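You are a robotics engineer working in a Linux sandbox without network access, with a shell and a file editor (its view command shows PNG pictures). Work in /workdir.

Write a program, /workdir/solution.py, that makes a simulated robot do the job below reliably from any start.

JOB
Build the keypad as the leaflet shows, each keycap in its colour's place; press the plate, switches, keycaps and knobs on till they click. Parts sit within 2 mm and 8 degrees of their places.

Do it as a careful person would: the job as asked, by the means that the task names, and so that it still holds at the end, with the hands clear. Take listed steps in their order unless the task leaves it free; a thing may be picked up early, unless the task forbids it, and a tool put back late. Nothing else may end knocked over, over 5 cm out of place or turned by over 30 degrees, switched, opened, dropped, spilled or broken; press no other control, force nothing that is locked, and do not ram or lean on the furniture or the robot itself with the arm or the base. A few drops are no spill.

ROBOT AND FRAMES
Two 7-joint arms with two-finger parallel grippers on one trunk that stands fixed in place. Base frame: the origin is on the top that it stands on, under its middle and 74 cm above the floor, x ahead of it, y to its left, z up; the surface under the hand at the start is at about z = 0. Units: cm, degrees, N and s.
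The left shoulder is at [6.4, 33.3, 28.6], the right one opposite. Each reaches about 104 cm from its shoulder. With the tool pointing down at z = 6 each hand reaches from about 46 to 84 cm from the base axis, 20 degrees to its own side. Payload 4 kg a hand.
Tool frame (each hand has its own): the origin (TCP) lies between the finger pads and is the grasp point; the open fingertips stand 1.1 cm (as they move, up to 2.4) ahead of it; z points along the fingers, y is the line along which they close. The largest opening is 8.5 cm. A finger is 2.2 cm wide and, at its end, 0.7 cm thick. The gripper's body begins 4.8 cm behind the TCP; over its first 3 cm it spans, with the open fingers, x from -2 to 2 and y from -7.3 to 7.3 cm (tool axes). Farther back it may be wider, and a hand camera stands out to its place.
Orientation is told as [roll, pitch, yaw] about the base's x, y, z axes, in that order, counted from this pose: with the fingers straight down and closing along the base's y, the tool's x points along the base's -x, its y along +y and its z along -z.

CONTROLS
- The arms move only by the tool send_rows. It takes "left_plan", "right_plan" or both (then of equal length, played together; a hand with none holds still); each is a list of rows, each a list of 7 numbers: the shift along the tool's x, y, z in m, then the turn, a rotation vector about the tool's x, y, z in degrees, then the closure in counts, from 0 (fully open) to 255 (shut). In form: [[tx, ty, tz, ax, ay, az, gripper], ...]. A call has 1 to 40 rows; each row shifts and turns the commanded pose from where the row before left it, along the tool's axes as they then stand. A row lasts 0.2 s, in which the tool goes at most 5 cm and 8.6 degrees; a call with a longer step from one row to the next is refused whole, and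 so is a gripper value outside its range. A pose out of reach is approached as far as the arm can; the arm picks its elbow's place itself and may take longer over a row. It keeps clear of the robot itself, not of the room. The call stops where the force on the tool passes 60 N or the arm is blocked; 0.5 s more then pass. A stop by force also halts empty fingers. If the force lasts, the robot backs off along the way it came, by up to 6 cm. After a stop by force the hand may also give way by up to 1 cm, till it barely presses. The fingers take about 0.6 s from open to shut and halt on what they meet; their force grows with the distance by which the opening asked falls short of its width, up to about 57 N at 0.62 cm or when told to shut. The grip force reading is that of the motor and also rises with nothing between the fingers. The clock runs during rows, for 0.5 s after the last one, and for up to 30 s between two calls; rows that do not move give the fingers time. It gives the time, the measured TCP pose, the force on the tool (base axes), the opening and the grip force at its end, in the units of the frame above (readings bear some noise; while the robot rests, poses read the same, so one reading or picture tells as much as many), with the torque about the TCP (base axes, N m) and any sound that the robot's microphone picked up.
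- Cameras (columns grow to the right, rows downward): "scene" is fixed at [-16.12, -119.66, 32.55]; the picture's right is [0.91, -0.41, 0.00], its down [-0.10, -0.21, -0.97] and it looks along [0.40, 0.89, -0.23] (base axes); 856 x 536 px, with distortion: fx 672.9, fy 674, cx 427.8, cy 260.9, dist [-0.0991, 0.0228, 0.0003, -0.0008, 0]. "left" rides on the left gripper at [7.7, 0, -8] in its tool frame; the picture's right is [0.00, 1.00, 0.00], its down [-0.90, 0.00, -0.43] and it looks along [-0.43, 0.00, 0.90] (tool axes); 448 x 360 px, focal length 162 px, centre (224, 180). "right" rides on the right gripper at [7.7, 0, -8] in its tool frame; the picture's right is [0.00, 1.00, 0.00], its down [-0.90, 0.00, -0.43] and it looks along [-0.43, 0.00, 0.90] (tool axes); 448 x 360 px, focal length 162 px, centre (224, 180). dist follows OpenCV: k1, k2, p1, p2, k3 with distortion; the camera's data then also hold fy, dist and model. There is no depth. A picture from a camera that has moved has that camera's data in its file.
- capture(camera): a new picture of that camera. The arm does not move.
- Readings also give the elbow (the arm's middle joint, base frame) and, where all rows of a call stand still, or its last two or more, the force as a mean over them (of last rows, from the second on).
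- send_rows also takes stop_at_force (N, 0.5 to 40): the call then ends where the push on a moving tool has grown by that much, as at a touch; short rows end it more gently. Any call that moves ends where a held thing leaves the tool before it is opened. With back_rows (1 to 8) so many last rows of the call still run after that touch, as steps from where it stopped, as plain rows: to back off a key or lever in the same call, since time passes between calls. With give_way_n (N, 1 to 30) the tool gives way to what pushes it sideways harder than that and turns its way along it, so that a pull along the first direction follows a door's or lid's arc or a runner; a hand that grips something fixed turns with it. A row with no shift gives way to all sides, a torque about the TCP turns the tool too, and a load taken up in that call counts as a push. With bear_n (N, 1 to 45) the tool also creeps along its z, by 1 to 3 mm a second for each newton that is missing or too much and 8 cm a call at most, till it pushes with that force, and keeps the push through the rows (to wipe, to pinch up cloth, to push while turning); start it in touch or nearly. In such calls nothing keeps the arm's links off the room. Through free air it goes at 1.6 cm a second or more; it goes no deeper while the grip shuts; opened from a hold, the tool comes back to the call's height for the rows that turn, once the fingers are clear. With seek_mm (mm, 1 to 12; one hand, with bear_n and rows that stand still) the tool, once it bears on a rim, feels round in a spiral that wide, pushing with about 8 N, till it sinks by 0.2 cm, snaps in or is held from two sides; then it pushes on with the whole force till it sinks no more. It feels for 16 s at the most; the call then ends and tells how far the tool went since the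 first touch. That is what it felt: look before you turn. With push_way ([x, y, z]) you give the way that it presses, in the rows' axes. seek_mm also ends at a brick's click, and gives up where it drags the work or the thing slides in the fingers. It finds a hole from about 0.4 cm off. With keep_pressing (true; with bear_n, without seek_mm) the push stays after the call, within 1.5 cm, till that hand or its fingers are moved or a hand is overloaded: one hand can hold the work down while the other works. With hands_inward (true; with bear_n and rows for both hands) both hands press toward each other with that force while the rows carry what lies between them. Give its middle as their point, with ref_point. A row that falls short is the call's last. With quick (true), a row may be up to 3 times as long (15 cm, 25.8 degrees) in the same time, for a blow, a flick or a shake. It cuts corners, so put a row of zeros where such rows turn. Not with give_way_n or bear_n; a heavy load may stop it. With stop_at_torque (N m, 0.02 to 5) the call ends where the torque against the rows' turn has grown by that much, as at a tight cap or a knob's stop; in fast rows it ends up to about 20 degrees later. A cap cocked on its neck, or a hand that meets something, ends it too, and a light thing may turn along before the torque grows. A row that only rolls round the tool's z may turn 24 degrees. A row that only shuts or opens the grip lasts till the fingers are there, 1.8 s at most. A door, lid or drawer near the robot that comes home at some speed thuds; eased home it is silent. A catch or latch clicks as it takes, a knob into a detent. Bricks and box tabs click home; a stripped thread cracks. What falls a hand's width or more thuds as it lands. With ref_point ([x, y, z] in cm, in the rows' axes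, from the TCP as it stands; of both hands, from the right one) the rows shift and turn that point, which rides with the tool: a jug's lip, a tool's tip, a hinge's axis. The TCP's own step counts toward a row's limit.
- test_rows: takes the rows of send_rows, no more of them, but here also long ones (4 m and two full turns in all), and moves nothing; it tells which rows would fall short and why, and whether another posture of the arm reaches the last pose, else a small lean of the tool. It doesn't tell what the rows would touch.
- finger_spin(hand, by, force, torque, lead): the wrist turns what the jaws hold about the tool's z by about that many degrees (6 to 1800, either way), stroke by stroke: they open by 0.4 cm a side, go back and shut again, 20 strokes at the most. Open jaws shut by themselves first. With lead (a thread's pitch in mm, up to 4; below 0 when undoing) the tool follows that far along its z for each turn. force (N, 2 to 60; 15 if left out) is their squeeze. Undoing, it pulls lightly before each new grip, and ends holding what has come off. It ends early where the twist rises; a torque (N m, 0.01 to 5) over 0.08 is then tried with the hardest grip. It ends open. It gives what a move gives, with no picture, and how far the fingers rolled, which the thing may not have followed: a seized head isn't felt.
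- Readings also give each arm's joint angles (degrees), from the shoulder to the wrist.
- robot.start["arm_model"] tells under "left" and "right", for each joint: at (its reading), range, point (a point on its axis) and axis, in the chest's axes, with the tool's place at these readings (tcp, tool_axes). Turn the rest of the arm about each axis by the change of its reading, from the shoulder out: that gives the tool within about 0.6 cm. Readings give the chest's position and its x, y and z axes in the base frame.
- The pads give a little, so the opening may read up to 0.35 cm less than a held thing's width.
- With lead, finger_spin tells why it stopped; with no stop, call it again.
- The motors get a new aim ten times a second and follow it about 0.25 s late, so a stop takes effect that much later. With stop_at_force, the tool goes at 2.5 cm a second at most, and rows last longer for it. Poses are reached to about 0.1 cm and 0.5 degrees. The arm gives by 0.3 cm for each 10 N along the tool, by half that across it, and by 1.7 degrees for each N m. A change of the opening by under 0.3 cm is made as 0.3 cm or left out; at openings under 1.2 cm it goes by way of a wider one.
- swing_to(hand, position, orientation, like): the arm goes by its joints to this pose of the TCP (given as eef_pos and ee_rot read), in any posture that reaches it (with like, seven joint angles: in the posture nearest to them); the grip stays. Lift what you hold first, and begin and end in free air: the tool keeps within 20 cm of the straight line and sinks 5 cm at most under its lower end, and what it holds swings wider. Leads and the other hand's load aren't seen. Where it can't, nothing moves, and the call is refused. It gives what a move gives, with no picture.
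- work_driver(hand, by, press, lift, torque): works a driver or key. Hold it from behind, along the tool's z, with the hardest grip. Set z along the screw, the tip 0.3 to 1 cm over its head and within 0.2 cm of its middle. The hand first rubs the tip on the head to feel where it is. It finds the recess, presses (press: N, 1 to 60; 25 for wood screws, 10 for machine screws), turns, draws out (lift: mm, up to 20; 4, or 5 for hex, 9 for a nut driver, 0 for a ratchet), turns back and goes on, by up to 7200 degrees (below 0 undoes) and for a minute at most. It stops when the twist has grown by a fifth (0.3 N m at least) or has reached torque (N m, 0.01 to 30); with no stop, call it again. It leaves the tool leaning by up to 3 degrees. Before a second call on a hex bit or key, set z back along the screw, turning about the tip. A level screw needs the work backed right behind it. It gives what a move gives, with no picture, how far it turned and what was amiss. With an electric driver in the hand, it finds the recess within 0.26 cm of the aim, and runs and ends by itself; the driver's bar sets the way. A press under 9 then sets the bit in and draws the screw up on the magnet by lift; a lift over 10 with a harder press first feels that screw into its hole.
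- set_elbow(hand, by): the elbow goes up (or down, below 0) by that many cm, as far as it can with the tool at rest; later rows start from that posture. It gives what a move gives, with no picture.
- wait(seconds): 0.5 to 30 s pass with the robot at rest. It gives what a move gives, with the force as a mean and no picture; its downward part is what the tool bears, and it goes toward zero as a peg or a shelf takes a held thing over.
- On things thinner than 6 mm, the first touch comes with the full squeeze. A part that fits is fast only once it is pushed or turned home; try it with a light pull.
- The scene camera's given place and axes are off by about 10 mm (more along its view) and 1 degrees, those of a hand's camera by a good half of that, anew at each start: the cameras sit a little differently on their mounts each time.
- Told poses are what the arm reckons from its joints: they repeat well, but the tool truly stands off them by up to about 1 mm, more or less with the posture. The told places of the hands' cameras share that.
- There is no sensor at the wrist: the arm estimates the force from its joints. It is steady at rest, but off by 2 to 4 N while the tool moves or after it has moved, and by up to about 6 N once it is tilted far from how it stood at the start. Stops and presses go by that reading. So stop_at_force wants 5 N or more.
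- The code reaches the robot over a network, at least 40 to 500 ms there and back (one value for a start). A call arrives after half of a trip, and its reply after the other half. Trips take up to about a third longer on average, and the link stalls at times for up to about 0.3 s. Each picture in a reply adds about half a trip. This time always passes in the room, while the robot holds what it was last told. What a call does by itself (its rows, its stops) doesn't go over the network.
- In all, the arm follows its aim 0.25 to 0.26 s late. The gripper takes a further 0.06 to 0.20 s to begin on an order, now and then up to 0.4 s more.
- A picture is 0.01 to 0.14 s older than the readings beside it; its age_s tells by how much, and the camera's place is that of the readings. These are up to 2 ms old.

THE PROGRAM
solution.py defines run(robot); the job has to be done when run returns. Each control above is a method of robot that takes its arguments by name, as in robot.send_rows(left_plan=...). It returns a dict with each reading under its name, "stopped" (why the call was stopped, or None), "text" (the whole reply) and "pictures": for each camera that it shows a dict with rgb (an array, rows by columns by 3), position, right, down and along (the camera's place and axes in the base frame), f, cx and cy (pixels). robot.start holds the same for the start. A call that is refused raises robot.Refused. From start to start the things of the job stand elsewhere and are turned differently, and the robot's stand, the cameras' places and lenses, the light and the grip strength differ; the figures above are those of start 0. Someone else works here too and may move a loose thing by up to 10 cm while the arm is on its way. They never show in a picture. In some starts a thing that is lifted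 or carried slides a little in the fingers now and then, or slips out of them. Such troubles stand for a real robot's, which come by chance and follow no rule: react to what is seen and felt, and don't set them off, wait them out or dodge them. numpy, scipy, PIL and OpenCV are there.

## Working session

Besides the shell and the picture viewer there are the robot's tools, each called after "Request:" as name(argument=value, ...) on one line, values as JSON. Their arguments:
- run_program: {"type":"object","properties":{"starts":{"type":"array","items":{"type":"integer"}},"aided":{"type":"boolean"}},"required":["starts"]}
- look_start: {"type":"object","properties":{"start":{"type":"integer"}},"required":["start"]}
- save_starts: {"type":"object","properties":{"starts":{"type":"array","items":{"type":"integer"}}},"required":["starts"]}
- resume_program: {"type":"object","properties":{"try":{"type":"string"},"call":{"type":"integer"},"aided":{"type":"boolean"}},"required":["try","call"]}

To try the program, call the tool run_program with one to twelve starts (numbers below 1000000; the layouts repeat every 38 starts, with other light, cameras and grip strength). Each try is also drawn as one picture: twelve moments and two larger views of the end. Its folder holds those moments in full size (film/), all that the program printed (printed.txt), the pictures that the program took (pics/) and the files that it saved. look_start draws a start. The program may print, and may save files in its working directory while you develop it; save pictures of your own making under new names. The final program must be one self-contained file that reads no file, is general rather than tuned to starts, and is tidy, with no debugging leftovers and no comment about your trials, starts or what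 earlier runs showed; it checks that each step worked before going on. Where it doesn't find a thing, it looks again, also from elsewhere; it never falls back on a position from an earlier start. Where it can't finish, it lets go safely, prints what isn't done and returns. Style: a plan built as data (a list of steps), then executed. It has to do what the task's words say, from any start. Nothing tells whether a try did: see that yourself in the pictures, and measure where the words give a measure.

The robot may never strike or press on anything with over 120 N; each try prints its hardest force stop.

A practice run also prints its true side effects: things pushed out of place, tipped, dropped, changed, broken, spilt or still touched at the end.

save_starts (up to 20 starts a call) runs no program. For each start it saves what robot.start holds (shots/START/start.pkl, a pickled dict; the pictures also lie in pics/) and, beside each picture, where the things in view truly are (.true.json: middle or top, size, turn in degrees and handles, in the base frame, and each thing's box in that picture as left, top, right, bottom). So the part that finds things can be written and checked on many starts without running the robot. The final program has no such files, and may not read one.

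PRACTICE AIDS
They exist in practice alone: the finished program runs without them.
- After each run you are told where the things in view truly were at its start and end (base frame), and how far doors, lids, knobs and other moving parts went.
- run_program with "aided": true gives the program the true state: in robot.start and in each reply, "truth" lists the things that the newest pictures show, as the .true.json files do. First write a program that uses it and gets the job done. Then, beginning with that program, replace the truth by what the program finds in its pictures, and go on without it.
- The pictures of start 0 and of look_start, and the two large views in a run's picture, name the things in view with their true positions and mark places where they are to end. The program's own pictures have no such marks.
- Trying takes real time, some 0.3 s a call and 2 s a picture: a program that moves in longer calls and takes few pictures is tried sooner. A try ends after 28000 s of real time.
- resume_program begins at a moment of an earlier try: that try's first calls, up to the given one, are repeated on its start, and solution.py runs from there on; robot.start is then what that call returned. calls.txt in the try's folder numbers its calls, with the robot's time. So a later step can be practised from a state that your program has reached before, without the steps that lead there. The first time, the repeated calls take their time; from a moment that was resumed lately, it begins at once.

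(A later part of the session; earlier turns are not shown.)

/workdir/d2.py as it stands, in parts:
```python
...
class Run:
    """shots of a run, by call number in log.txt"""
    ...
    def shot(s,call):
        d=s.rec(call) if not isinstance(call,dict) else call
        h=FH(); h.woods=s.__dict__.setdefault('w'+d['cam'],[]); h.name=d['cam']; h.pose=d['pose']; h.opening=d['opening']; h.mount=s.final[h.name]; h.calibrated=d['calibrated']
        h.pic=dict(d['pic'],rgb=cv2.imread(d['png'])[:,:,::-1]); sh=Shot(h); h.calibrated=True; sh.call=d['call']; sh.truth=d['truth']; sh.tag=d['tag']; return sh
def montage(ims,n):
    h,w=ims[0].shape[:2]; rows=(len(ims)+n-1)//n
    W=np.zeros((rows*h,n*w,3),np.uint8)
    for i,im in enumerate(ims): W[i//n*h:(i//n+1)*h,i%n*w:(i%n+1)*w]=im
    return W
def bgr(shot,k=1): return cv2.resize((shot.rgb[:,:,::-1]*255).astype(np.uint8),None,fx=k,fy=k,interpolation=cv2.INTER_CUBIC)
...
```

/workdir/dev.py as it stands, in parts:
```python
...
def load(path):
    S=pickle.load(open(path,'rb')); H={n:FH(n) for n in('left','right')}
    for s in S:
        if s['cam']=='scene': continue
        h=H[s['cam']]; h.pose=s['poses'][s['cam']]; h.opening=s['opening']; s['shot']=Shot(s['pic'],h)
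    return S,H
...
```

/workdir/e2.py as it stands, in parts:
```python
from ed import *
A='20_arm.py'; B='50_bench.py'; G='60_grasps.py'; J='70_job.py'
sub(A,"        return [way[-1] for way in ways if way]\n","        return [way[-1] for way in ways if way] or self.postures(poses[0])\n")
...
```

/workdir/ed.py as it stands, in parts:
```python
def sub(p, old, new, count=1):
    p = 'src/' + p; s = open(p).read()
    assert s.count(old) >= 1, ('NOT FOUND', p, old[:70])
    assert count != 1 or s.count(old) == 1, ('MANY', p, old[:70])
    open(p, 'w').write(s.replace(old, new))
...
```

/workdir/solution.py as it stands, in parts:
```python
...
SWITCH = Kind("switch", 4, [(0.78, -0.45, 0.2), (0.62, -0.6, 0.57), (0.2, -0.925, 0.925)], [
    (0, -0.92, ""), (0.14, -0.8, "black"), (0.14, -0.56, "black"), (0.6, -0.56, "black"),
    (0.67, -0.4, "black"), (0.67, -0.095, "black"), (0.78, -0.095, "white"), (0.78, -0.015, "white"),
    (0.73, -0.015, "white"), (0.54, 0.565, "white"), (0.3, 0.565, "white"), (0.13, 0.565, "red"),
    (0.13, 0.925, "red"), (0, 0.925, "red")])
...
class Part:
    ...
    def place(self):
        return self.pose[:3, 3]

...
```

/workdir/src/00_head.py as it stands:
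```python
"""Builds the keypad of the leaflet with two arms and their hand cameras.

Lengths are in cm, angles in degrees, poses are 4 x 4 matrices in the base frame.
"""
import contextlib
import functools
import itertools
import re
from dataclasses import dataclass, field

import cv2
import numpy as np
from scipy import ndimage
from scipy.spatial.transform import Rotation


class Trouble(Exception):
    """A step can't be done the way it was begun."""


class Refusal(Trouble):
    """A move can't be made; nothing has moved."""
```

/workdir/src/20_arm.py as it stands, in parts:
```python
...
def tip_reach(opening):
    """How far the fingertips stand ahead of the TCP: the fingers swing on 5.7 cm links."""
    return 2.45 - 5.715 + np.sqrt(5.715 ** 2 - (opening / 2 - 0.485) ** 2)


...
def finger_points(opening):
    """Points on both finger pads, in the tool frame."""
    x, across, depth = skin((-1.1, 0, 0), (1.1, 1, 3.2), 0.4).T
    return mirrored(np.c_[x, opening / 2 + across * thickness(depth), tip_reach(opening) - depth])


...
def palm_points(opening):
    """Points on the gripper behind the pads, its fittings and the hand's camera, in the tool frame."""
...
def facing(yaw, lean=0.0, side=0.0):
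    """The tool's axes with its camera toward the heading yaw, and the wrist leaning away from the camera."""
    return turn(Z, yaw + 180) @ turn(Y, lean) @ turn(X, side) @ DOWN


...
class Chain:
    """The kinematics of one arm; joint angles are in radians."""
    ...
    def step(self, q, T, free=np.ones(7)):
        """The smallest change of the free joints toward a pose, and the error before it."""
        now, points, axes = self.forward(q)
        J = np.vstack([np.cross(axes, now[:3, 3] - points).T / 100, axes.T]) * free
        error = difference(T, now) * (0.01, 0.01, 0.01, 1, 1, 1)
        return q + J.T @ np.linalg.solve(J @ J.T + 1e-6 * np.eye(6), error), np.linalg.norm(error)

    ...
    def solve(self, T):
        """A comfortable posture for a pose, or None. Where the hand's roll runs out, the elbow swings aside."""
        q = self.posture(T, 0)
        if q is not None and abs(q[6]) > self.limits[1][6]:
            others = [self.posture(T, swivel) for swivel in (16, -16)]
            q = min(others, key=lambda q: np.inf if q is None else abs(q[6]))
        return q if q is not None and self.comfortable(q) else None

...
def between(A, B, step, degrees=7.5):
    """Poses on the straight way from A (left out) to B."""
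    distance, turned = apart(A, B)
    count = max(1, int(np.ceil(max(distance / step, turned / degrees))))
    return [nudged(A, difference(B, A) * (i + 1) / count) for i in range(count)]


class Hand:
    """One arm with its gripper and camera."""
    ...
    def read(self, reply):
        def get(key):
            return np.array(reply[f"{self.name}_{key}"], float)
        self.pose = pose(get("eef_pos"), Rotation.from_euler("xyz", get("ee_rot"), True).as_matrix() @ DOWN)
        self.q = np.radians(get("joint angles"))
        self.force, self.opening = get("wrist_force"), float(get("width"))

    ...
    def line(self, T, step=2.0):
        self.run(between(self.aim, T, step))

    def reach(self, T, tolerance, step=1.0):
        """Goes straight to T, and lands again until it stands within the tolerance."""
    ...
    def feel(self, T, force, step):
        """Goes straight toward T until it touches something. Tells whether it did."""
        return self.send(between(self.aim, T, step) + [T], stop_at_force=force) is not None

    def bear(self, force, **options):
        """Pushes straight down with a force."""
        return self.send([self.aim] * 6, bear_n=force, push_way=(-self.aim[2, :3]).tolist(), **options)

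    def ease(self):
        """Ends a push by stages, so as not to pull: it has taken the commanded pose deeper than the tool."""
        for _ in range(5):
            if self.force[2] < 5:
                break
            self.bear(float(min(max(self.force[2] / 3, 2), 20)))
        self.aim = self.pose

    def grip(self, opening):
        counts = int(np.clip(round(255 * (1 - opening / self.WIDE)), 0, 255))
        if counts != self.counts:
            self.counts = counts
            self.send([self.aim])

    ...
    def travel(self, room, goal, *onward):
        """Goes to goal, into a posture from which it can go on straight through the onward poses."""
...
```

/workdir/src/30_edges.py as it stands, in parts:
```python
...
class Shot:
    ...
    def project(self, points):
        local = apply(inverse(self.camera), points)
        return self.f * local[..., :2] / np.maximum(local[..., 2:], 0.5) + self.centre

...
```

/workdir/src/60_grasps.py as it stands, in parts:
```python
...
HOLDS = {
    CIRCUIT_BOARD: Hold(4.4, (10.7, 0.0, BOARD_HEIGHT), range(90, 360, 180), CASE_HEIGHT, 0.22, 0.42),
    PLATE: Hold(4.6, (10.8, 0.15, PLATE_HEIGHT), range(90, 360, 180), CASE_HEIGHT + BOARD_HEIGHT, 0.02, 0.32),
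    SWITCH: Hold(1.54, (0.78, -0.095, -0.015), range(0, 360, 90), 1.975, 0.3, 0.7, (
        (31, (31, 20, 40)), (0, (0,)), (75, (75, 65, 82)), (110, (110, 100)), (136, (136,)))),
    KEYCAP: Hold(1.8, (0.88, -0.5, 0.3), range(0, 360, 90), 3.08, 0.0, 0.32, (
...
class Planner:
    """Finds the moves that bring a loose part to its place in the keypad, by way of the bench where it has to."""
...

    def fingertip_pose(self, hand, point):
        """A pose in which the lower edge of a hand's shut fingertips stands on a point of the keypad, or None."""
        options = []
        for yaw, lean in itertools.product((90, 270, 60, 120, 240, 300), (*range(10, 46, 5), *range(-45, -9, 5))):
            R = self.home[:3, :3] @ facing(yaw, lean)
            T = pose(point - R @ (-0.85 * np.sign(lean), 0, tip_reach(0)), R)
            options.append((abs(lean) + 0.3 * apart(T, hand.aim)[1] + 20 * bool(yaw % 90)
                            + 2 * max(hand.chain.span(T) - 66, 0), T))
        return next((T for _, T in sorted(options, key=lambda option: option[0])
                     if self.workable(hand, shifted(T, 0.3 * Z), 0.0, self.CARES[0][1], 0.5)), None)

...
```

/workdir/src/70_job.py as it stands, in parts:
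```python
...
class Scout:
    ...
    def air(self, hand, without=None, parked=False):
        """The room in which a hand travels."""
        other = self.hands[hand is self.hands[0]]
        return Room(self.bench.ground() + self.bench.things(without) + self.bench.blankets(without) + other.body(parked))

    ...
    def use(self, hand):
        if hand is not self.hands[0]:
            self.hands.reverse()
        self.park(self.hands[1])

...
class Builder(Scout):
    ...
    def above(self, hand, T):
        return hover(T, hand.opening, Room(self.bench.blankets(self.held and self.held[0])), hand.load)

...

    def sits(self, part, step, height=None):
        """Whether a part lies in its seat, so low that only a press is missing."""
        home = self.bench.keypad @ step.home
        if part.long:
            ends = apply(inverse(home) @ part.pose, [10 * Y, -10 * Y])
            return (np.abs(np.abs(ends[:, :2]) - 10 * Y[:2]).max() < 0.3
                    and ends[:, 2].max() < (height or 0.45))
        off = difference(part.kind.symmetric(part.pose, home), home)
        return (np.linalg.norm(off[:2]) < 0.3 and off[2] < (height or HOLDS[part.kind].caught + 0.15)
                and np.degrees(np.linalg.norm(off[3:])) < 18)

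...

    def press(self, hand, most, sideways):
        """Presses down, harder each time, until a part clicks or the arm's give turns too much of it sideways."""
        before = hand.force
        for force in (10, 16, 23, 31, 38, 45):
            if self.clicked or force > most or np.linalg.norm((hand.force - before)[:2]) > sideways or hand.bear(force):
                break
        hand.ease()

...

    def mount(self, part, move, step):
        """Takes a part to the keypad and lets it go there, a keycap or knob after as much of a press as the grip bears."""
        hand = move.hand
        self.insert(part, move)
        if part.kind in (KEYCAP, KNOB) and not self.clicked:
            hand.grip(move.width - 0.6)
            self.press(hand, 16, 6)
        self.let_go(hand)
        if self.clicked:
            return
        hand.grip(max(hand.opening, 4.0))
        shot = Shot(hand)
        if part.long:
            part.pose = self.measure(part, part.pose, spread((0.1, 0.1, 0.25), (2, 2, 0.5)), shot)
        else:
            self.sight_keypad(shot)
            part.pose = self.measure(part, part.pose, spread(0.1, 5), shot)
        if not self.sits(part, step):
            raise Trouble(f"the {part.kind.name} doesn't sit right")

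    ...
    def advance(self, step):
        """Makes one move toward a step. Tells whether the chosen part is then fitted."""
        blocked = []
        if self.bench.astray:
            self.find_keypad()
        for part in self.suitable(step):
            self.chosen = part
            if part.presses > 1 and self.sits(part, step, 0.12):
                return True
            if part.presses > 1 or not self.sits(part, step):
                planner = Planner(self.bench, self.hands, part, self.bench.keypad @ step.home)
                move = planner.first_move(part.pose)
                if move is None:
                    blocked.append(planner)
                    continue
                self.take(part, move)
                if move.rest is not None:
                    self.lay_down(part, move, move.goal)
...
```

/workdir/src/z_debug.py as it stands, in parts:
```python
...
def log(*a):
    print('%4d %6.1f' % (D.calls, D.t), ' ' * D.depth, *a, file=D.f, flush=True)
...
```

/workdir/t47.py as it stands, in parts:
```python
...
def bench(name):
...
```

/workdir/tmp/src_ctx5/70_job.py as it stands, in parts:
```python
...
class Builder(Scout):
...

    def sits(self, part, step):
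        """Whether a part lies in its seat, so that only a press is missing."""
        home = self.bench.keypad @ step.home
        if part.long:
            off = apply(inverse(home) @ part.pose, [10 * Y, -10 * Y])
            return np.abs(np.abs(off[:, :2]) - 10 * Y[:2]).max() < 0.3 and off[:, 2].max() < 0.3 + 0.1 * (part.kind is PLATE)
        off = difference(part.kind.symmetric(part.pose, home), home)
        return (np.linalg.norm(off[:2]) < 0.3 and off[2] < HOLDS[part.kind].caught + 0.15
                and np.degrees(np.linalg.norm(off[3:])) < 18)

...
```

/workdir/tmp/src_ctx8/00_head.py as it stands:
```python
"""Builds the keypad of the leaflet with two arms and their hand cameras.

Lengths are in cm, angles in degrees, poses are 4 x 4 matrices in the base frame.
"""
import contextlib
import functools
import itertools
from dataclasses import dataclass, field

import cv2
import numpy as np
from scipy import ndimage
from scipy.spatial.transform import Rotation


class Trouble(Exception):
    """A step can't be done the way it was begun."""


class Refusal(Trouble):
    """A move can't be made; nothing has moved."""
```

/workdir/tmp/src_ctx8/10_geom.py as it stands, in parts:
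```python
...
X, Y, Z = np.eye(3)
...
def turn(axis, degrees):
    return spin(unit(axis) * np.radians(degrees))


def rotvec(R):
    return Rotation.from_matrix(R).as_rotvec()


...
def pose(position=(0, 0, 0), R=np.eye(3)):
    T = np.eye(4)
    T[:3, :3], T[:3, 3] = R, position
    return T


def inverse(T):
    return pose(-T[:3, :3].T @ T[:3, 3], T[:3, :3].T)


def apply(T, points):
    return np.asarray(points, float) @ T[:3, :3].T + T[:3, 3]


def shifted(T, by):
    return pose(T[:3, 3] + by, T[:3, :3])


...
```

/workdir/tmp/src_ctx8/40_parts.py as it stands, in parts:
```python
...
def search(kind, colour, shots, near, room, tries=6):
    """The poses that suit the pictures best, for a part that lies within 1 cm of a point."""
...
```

```bash
cd /workdir && cat > t54.py <<'E'
import glob,re,sys
for f in sorted(glob.glob('runs/%s*/log.txt'%sys.argv[1])):
    out={}; step=None; mode='held'; snap=False
    for l in open(f):
        if '===========' in l: step=[k for k in('switch','keycap','knob','plate','board') if k in l][0]; mode='h'
        if 'press_with_fingertips' in l: mode='t'
        if 'heard: snap' in l: snap=True; continue
        if snap:
            m=re.search(r'bear = (\d+) ',l); out.setdefault(step,[]).append(mode+(m.group(1) if m else '0')); snap=False
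    print(f.split('/')[1][4:],' | '.join(k[:2]+' '+' '.join(v) for k,v in out.items()))
E
./py t54.py 029; ./py t54.py 028
```

```text
start18 pl t31 | sw t10 t10 t10 t10 t10 t10 | ke t23 t38 t31 h16 t38 t38 | kn t31 h16
start20 pl t23 | sw t10 t10 t10 t10 t10
start22 pl t23 | sw t10 t10 t10 t10 t10 t10 | ke t38 t38 t31 t23 t45 t38 | kn t23 t23
start24 pl t31 | sw t10 t10 t10 t10 t0 t10 | ke t16 t38 h10 t45 h16 t23 | kn t23 t23
start26 pl t38 | sw t10 t10 t10 t10 t10 t10 | ke t23 h16 t23 t38 h16 h16 | kn h16 t23
start27 pl t23 | sw t10 t10 t10 t10 t10 t10 | ke t23 t23 t23 t23 t31 h16 | kn t31 t23
start28 pl t38 | sw t10 t10 t10 t10 t10 t10 | ke t45 t23 t31 h16 t0 t31 | kn t23 t23
start29 pl t31 | sw t10 t10 t10 t10 t10 t10 | ke h16 h16 t16 h16 h16 t23 | kn t16 t16
start30 pl t31 | sw t10 t10 t10 t10 t10 t10 | ke t23 t23 h16 t31 t38 t31 | kn t23 t31
start33 pl t31 | sw t10 t10 t10 t10 t10 t10 | ke h16 t23 t23 h10 h10 h16 | kn t23 t16
start11 pl t23 | sw t10 t10 t10 t10 t10 t10 | ke h16 h23 h31 h23 h23 h16 | kn h16 h16
start14 pl t31 | sw t10 t10 t10 t16 t16 t10 | ke h31 h23 h10 h16 h23 h23 | kn h16 h16
start18 
start19 pl t31 | sw t10 t10 t10 t10 t10 t10 | ke h23 h23 t31 h31 h16 h23 | kn h31 h31
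start2 pl t23 | sw t10 t10 t10 t10 t10 t10 | ke t23 h31 h23 h23 h23 h23 | kn h31 h23
start20 pl t23 | sw t10 t10 t10 t10 t10 t10 | ke h23 h16 h10 h23 h10 h23 | kn t0
start21 pl t31 | sw t10 t10 t10 t16 t0 t0 | ke h16 h10 h23 h23 h23 h23 | kn h16 h23
start25 pl t23 | sw t10 t10 t16 t16 t10 t16 | ke t31 h23 h31 h23 h23 h23 | kn h23 t31
start33 pl t31 | sw t10 t10 t10 t10 t10 t10 | ke t38 t23 h23 h10 h16 h16 | kn t38 h23
start8 pl t31 | sw t10 t10 t10 t16 t10 t10 | ke h23 h23 h16 h10 h16 h10 | kn t16 h16
```

```bash
cd /workdir && cat > tmp/e.py <<'E'
from ed import *
between('70_job.py','    def press(self, hand, most, sideways):','    def mount(','''    def press(self, hand, sideways, slide):
        """Presses down, harder each time, until a part clicks.

        It gives up once the arm's give has turned so much of the force sideways, or the fingers have slid so far.
        """
        before, heights = hand.force, []
        for force in (10, 16, 21, 26, 32, 38, 45):
            if self.clicked or hand.bear(force):
                break
            heights.append(hand.pose[2, 3])
            if np.linalg.norm((hand.force - before)[:2]) > sideways or heights[0] - heights[-1] > slide:
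                break
        hand.ease()

    def press_with_fingertips(self, part, step):
        """The nearer arm is the stiffer one and does the hard pressing; a switch is light enough for either."""
        home = self.bench.keypad @ step.home
        planner = Planner(self.bench, self.hands, part, home)
        top = apply(home, Z * (part.kind.points[:, 2].max() + max(part.place[2] - home[2, 3], 0.1)))
        overlap = 0.25 if part.kind is SWITCH else (0.0, -0.12, 0.12)[part.presses % 3]
        near, far = sorted(self.hands, key=lambda hand: np.linalg.norm(top - hand.chain.shoulder))
        for hand in list(self.hands) if part.kind is SWITCH else (near, far):
            T = planner.fingertip_pose(hand, top, overlap)
            if T is not None:
                self.use(hand)
                hand.grip(0)
                hand.travel(self.air(hand), self.above(hand, T), T)
                hand.reach(shifted(T, 0.7 * Z), 0.08)
                hand.feel(shifted(T, -0.4 * Z), 6, 0.15)
                self.press(hand, 20 if hand is near else 7, 0.35)
                hand.line(self.above(hand, hand.aim), 1.0)
                if self.clicked or hand is near:
                    break

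''')
sub('70_job.py','self.press(hand, 16, 6)','self.press(hand, 6, 0.17)')
sub('70_job.py','''            if part.presses > 1 and self.sits(part, step, 0.12):
                return True
            if part.presses > 1 or not self.sits(part, step):''','''            if part.presses > 2 or not self.sits(part, step):''')
sub('70_job.py','def sits(self, part, step, height=None):','def sits(self, part, step):')
between('70_job.py','            return (np.abs(np.abs(ends[:, :2])','        off = difference','''            return np.abs(np.abs(ends[:, :2]) - 10 * Y[:2]).max() < 0.3 and ends[:, 2].max() < 0.45
''')
sub('70_job.py','off[2] < (height or HOLDS[part.kind].caught + 0.15)','off[2] < HOLDS[part.kind].caught + 0.15')
sub('60_grasps.py','''    def fingertip_pose(self, hand, point):
        """A pose in which the lower edge of a hand's shut fingertips stands on a point of the keypad, or None."""''','''    def fingertip_pose(self, hand, point, overlap):
        """A pose in which the lower edge of a hand's shut fingertips overlaps a point of the keypad, or None."""''')
sub('60_grasps.py','(-0.85 * np.sign(lean), 0, tip_reach(0))','((overlap - 1.1) * np.sign(lean), 0, tip_reach(0))')
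E
./py -c "exec(open('tmp/e.py').read())" && sed -n 368,378p runs/029_start20/calls.txt | cut -c1-120; cat > src/x9.py <<'E'


def run(robot):
    h = Hand(robot, "left", None, []); sh = h.chain.shoulder * (1, -1, 0)
    print(h.pose[:3, 3], h.opening)
    first = True
    for opening in (2.6, 0.0):
        h.grip(opening)
        for yaw, lean, side, az in ((30, -25, 0, 30), (30, -40, 0, 30), (55, -30, 0, 30), (90, -20, 0, 60), (120, 0, 30, 30), (120, 0, -30, 30), (10, -30, 0, 10)):
            R = facing(yaw, lean, side); way = turn(Z, az) @ X
            tips = finger_points(opening) @ R.T
            T = pose(sh + way * 13 + Z * (0.5 - tips[:, 2].min()), R)
            if h.chain.solve(T) is None: print(yaw, lean, side, 'unreach'); continue
            poses = between(h.aim, shifted(T, 3 * Z), 3) + [T] + [shifted(T, -way * 0.25 * k) for k in range(1, 40)]
            n0 = len(poses) - 39
            lo = None
            for k in range(n0, len(poses), 2):
                some = poses[:n0] + [poses[k]]
                steps = [inverse(A) @ B for A, B in zip([h.aim] + some, some)]
                rows = [[*np.r_[S[:3, 3] / 100, np.degrees(rotvec(S[:3, :3]))].tolist(), h.counts] for S in steps]
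                P = poses[k]; rt = np.linalg.norm((apply(P, finger_points(opening)) - sh)[:, :2], axis=1).min()
                if rt > 7: continue
                t = robot.test_rows(left_plan=rows)["text"]
                if first: print(t[:300]); first = False
                rp = np.linalg.norm((apply(P, palm_points(opening)) - sh)[:, :2], axis=1).min()
                if 'short' in t and 'none' not in t.lower() or rt < 3.5:
                    print(opening, yaw, lean, side, 'tips r %.2f palm r %.2f' % (rt, rp), t[:200].replace('\n', ' ')); break
E
cat src/00_head.py src/10_geom.py src/20_arm.py src/x9.py > solution.py
```

```text
368 796.1 s swing_to
369 797.1 s send_rows
370 797.2 s capture
371 798.4 s send_rows
372 801.7 s send_rows
373 802.7 s send_rows
374 803.7 s send_rows
375 804.8 s send_rows
376 805.7 s send_rows
377 806.5 s send_rows
378 807.5 s send_rows
```

Request:
resume_program(try="029_start20", call=371)

```text
start 20: the program ran to its end; ended at 809 s after 66 calls; force stops 0; side effects: none; picture: runs/030_start20/film.png
truly, at the start (base frame, cm): keypad circuit board middle [31.3, -30.4, 3.5], turned -90.0 degrees; switch plate middle [31.3, -55.6, 2.5], turned -90.0 degrees; key switch middle [11.9, -38.3, 0.7], turned 168.0 degrees; key switch middle [17.1, -46.2, 1.9], turned 135.0 degrees; key switch middle [12.4, -29.8, 0.7], turned -126.0 degrees; key switch middle [20.3, -27.2, 1.8], turned -25.0 degrees; key switch middle [22.8, -7.6, 0.9], turned 69.0 degrees; square keycap middle [34.9, -71.5, 1.6], turned 119.0 degrees; square keycap middle [22.7, -69.1, 1.6], turned -143.0 degrees; square keycap middle [31.0, -72.7, 1.6], turned -76.0 degrees; square keycap middle [14.8, -71.3, 0.6], turned 83.0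 degrees; square keycap middle [29.3, -41.9, 1.6], turned 14.0 degrees; square keycap middle [38.2, -67.0, 0.6], turned -117.0 degrees; encoder knob middle [21.1, -14.8, 1.9], turned 136.0 degrees; encoder knob middle [26.1, -73.6, 1.9], turned 98.0 degrees; address label middle [19.8, -85.5, 7.5], turned -90.0 degrees
truly, at the end (base frame, cm): keypad circuit board middle [21.7, -43.1, 3.5], turned -90.0 degrees; switch plate middle [21.7, -43.1, 2.6], turned -90.0 degrees; key switch middle [11.9, -38.3, 0.7], turned 168.0 degrees; key switch middle [21.7, -44.1, 3.0], turned 90.0 degrees; key switch middle [21.7, -42.0, 3.0], turned 180.0 degrees; key switch middle [12.4, -29.8, 0.7], turned -126.0 degrees; key switch middle [21.7, -39.9, 3.0], turned -90.0 degrees; key switch middle [21.7, -37.8, 3.0], turned 0.0 degrees; square keycap middle [34.9, -71.5, 1.6], turned 119.0 degrees; square keycap middle [22.7, -69.1, 1.6], turned -143.0 degrees; square keycap middle [31.0, -72.7, 1.6], turned -76.0 degrees; square keycap middle [14.8, -71.3, 0.6], turned 83.0 degrees; square keycap middle [29.3, -41.9, 1.6], turned 14.0 degrees; square keycap middle [38.2, -67.0, 0.6], turned -117.0 degrees; encoder knob middle [21.1, -14.8, 1.9], turned 136.0 degrees; encoder knob middle [26.1, -73.6, 1.9], turned 98.0 degrees
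rt: row 5 (row 5: the arm would meet the robot's body; short by 0.6 cm and 0.0 degrees; no clear posture reaches the last pose from here)
2.6 55 -30 0 tips r 4.05 palm r 5.09 left hand would fall short: row 6 (row 6: the arm would meet the robot's body; short by 0.5 cm and 0.0 degrees; no clear posture reaches the last pose from here)
90 -20 0 unreach
2.6 120 0 30 tips r 6.60 palm r 0.05 left hand would fall short: row 6, 7, 8, 9, 10, 11, 12, 13, 14, 15, 16 (row 6: the arm would meet the robot's body; short by 0.3 cm and 6.0 degrees; no clear posture reaches the last pose from here)
2.6 120 0 -30 tips r 5.28 palm r 5.68 left hand would fall short: row 14 (row 14: the arm would meet the robot's body; short by 0.4 cm and 0.0 degrees; no clear posture reaches the last pose from here)
2.6 10 -30 0 tips r 4.30 palm r 5.38 left hand would fall short: row 5 (row 5: the arm would meet the robot's body; short by 0.7 cm and 0.0 degrees; no clear posture reaches the last pose from here)
0.0 30 -25 0 tips r 4.23 palm r 4.69 left hand would fall short: row 4 (row 4: the arm would meet the robot's body; short by 0.8 cm and 0.0 degrees; no clear posture reaches the last pose from here)
0.0 30 -40 0 tips r 3.85 palm r 5.60 left hand would fall short: row 5 (row 5: the arm would meet the robot's body; short by 0.7 cm and 0.0 degrees; no clear posture reaches the last pose from here)
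0.0 55 -30 0 tips r 3.98 palm r 4.78 left hand would fall short: row 6 (row 6: the arm would meet the robot's body; short by 0.7 cm and 0.0 degrees; no clear posture reaches the last pose from here)
0.0 90 -20 0 tips r 5.77 palm r 4.67 left hand would fall short: row 10 (row 10: the arm would meet the robot's body; short by 0.3 cm and 0.0 degrees; no clear posture reaches the last pose from here; it does with the tool turned by [0.0
0.0 120 0 30 tips r 6.75 palm r 0.08 left hand would fall short: row 6, 7, 8, 9, 10, 11, 12, 13, 14, 15, 16 (row 6: the arm would meet the robot's body; short by 0.3 cm and 7.0 degrees; no clear posture reaches the last pose from here)
0.0 120 0 -30 tips r 5.39 palm r 5.00 left hand would fall short: row 14 (row 14: the arm would meet the robot's body; short by 0.7 cm and 0.0 degrees; no clear posture reaches the last pose from here; it does with the tool turned by [-8.
0.0 10 -30 0 tips r 4.08 palm r 5.20 left hand would fall short: row 5 (row 5: the arm would meet the robot's body; short by 0.7 cm and 0.0 degrees; no clear posture reaches the last pose from here)
```

```bash
cd /workdir && cat > t55.py <<'E'
from d2 import *
R=Run('029_start20'); ims=[]
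st=pickle.load(open('shots/20/start.pkl','rb')); c=Chain(st['arm_model']['right'],np.array(st['chest position'])).shoulder*(1,1,0); print(c)
for call in (365,370,434,508,585,441):
    s=R.shot(call); im=bgr(s,3)
    for r,col in((4.6,(0,255,0)),(5.0,(0,0,255))):
        P=c+r*np.array([turn(Z,a)@X for a in range(-80,100,6)])
        for p in s.project(P): cv2.circle(im,tuple(np.round((p+.5)*3-.5).astype(int).tolist()),2,col,-1)
    x,y=(s.project(np.array([11.5,-32,0.5]))*3).astype(int); x=np.clip(x,250,im.shape[1]-250); y=np.clip(y,200,im.shape[0]-200)
    ims.append(im[y-200:y+200,x-250:x+250])
cv2.imwrite('tmp/a.png',montage(ims,3))
E
./py t55.py; for s in 0 5 9 33; do ./py -c "
from d2 import *
st=pickle.load(open('shots/$s/start.pkl','rb')); print(Chain(st['arm_model']['right'],np.array(st['chest position'])).shoulder)"; done
```

```text
[  5.97 -32.99   0.  ]
[  6.   -33.    28.57]
[  5.99 -32.99  28.58]
[  6.01 -32.98  28.57]
[  6.   -32.99  28.59]
```

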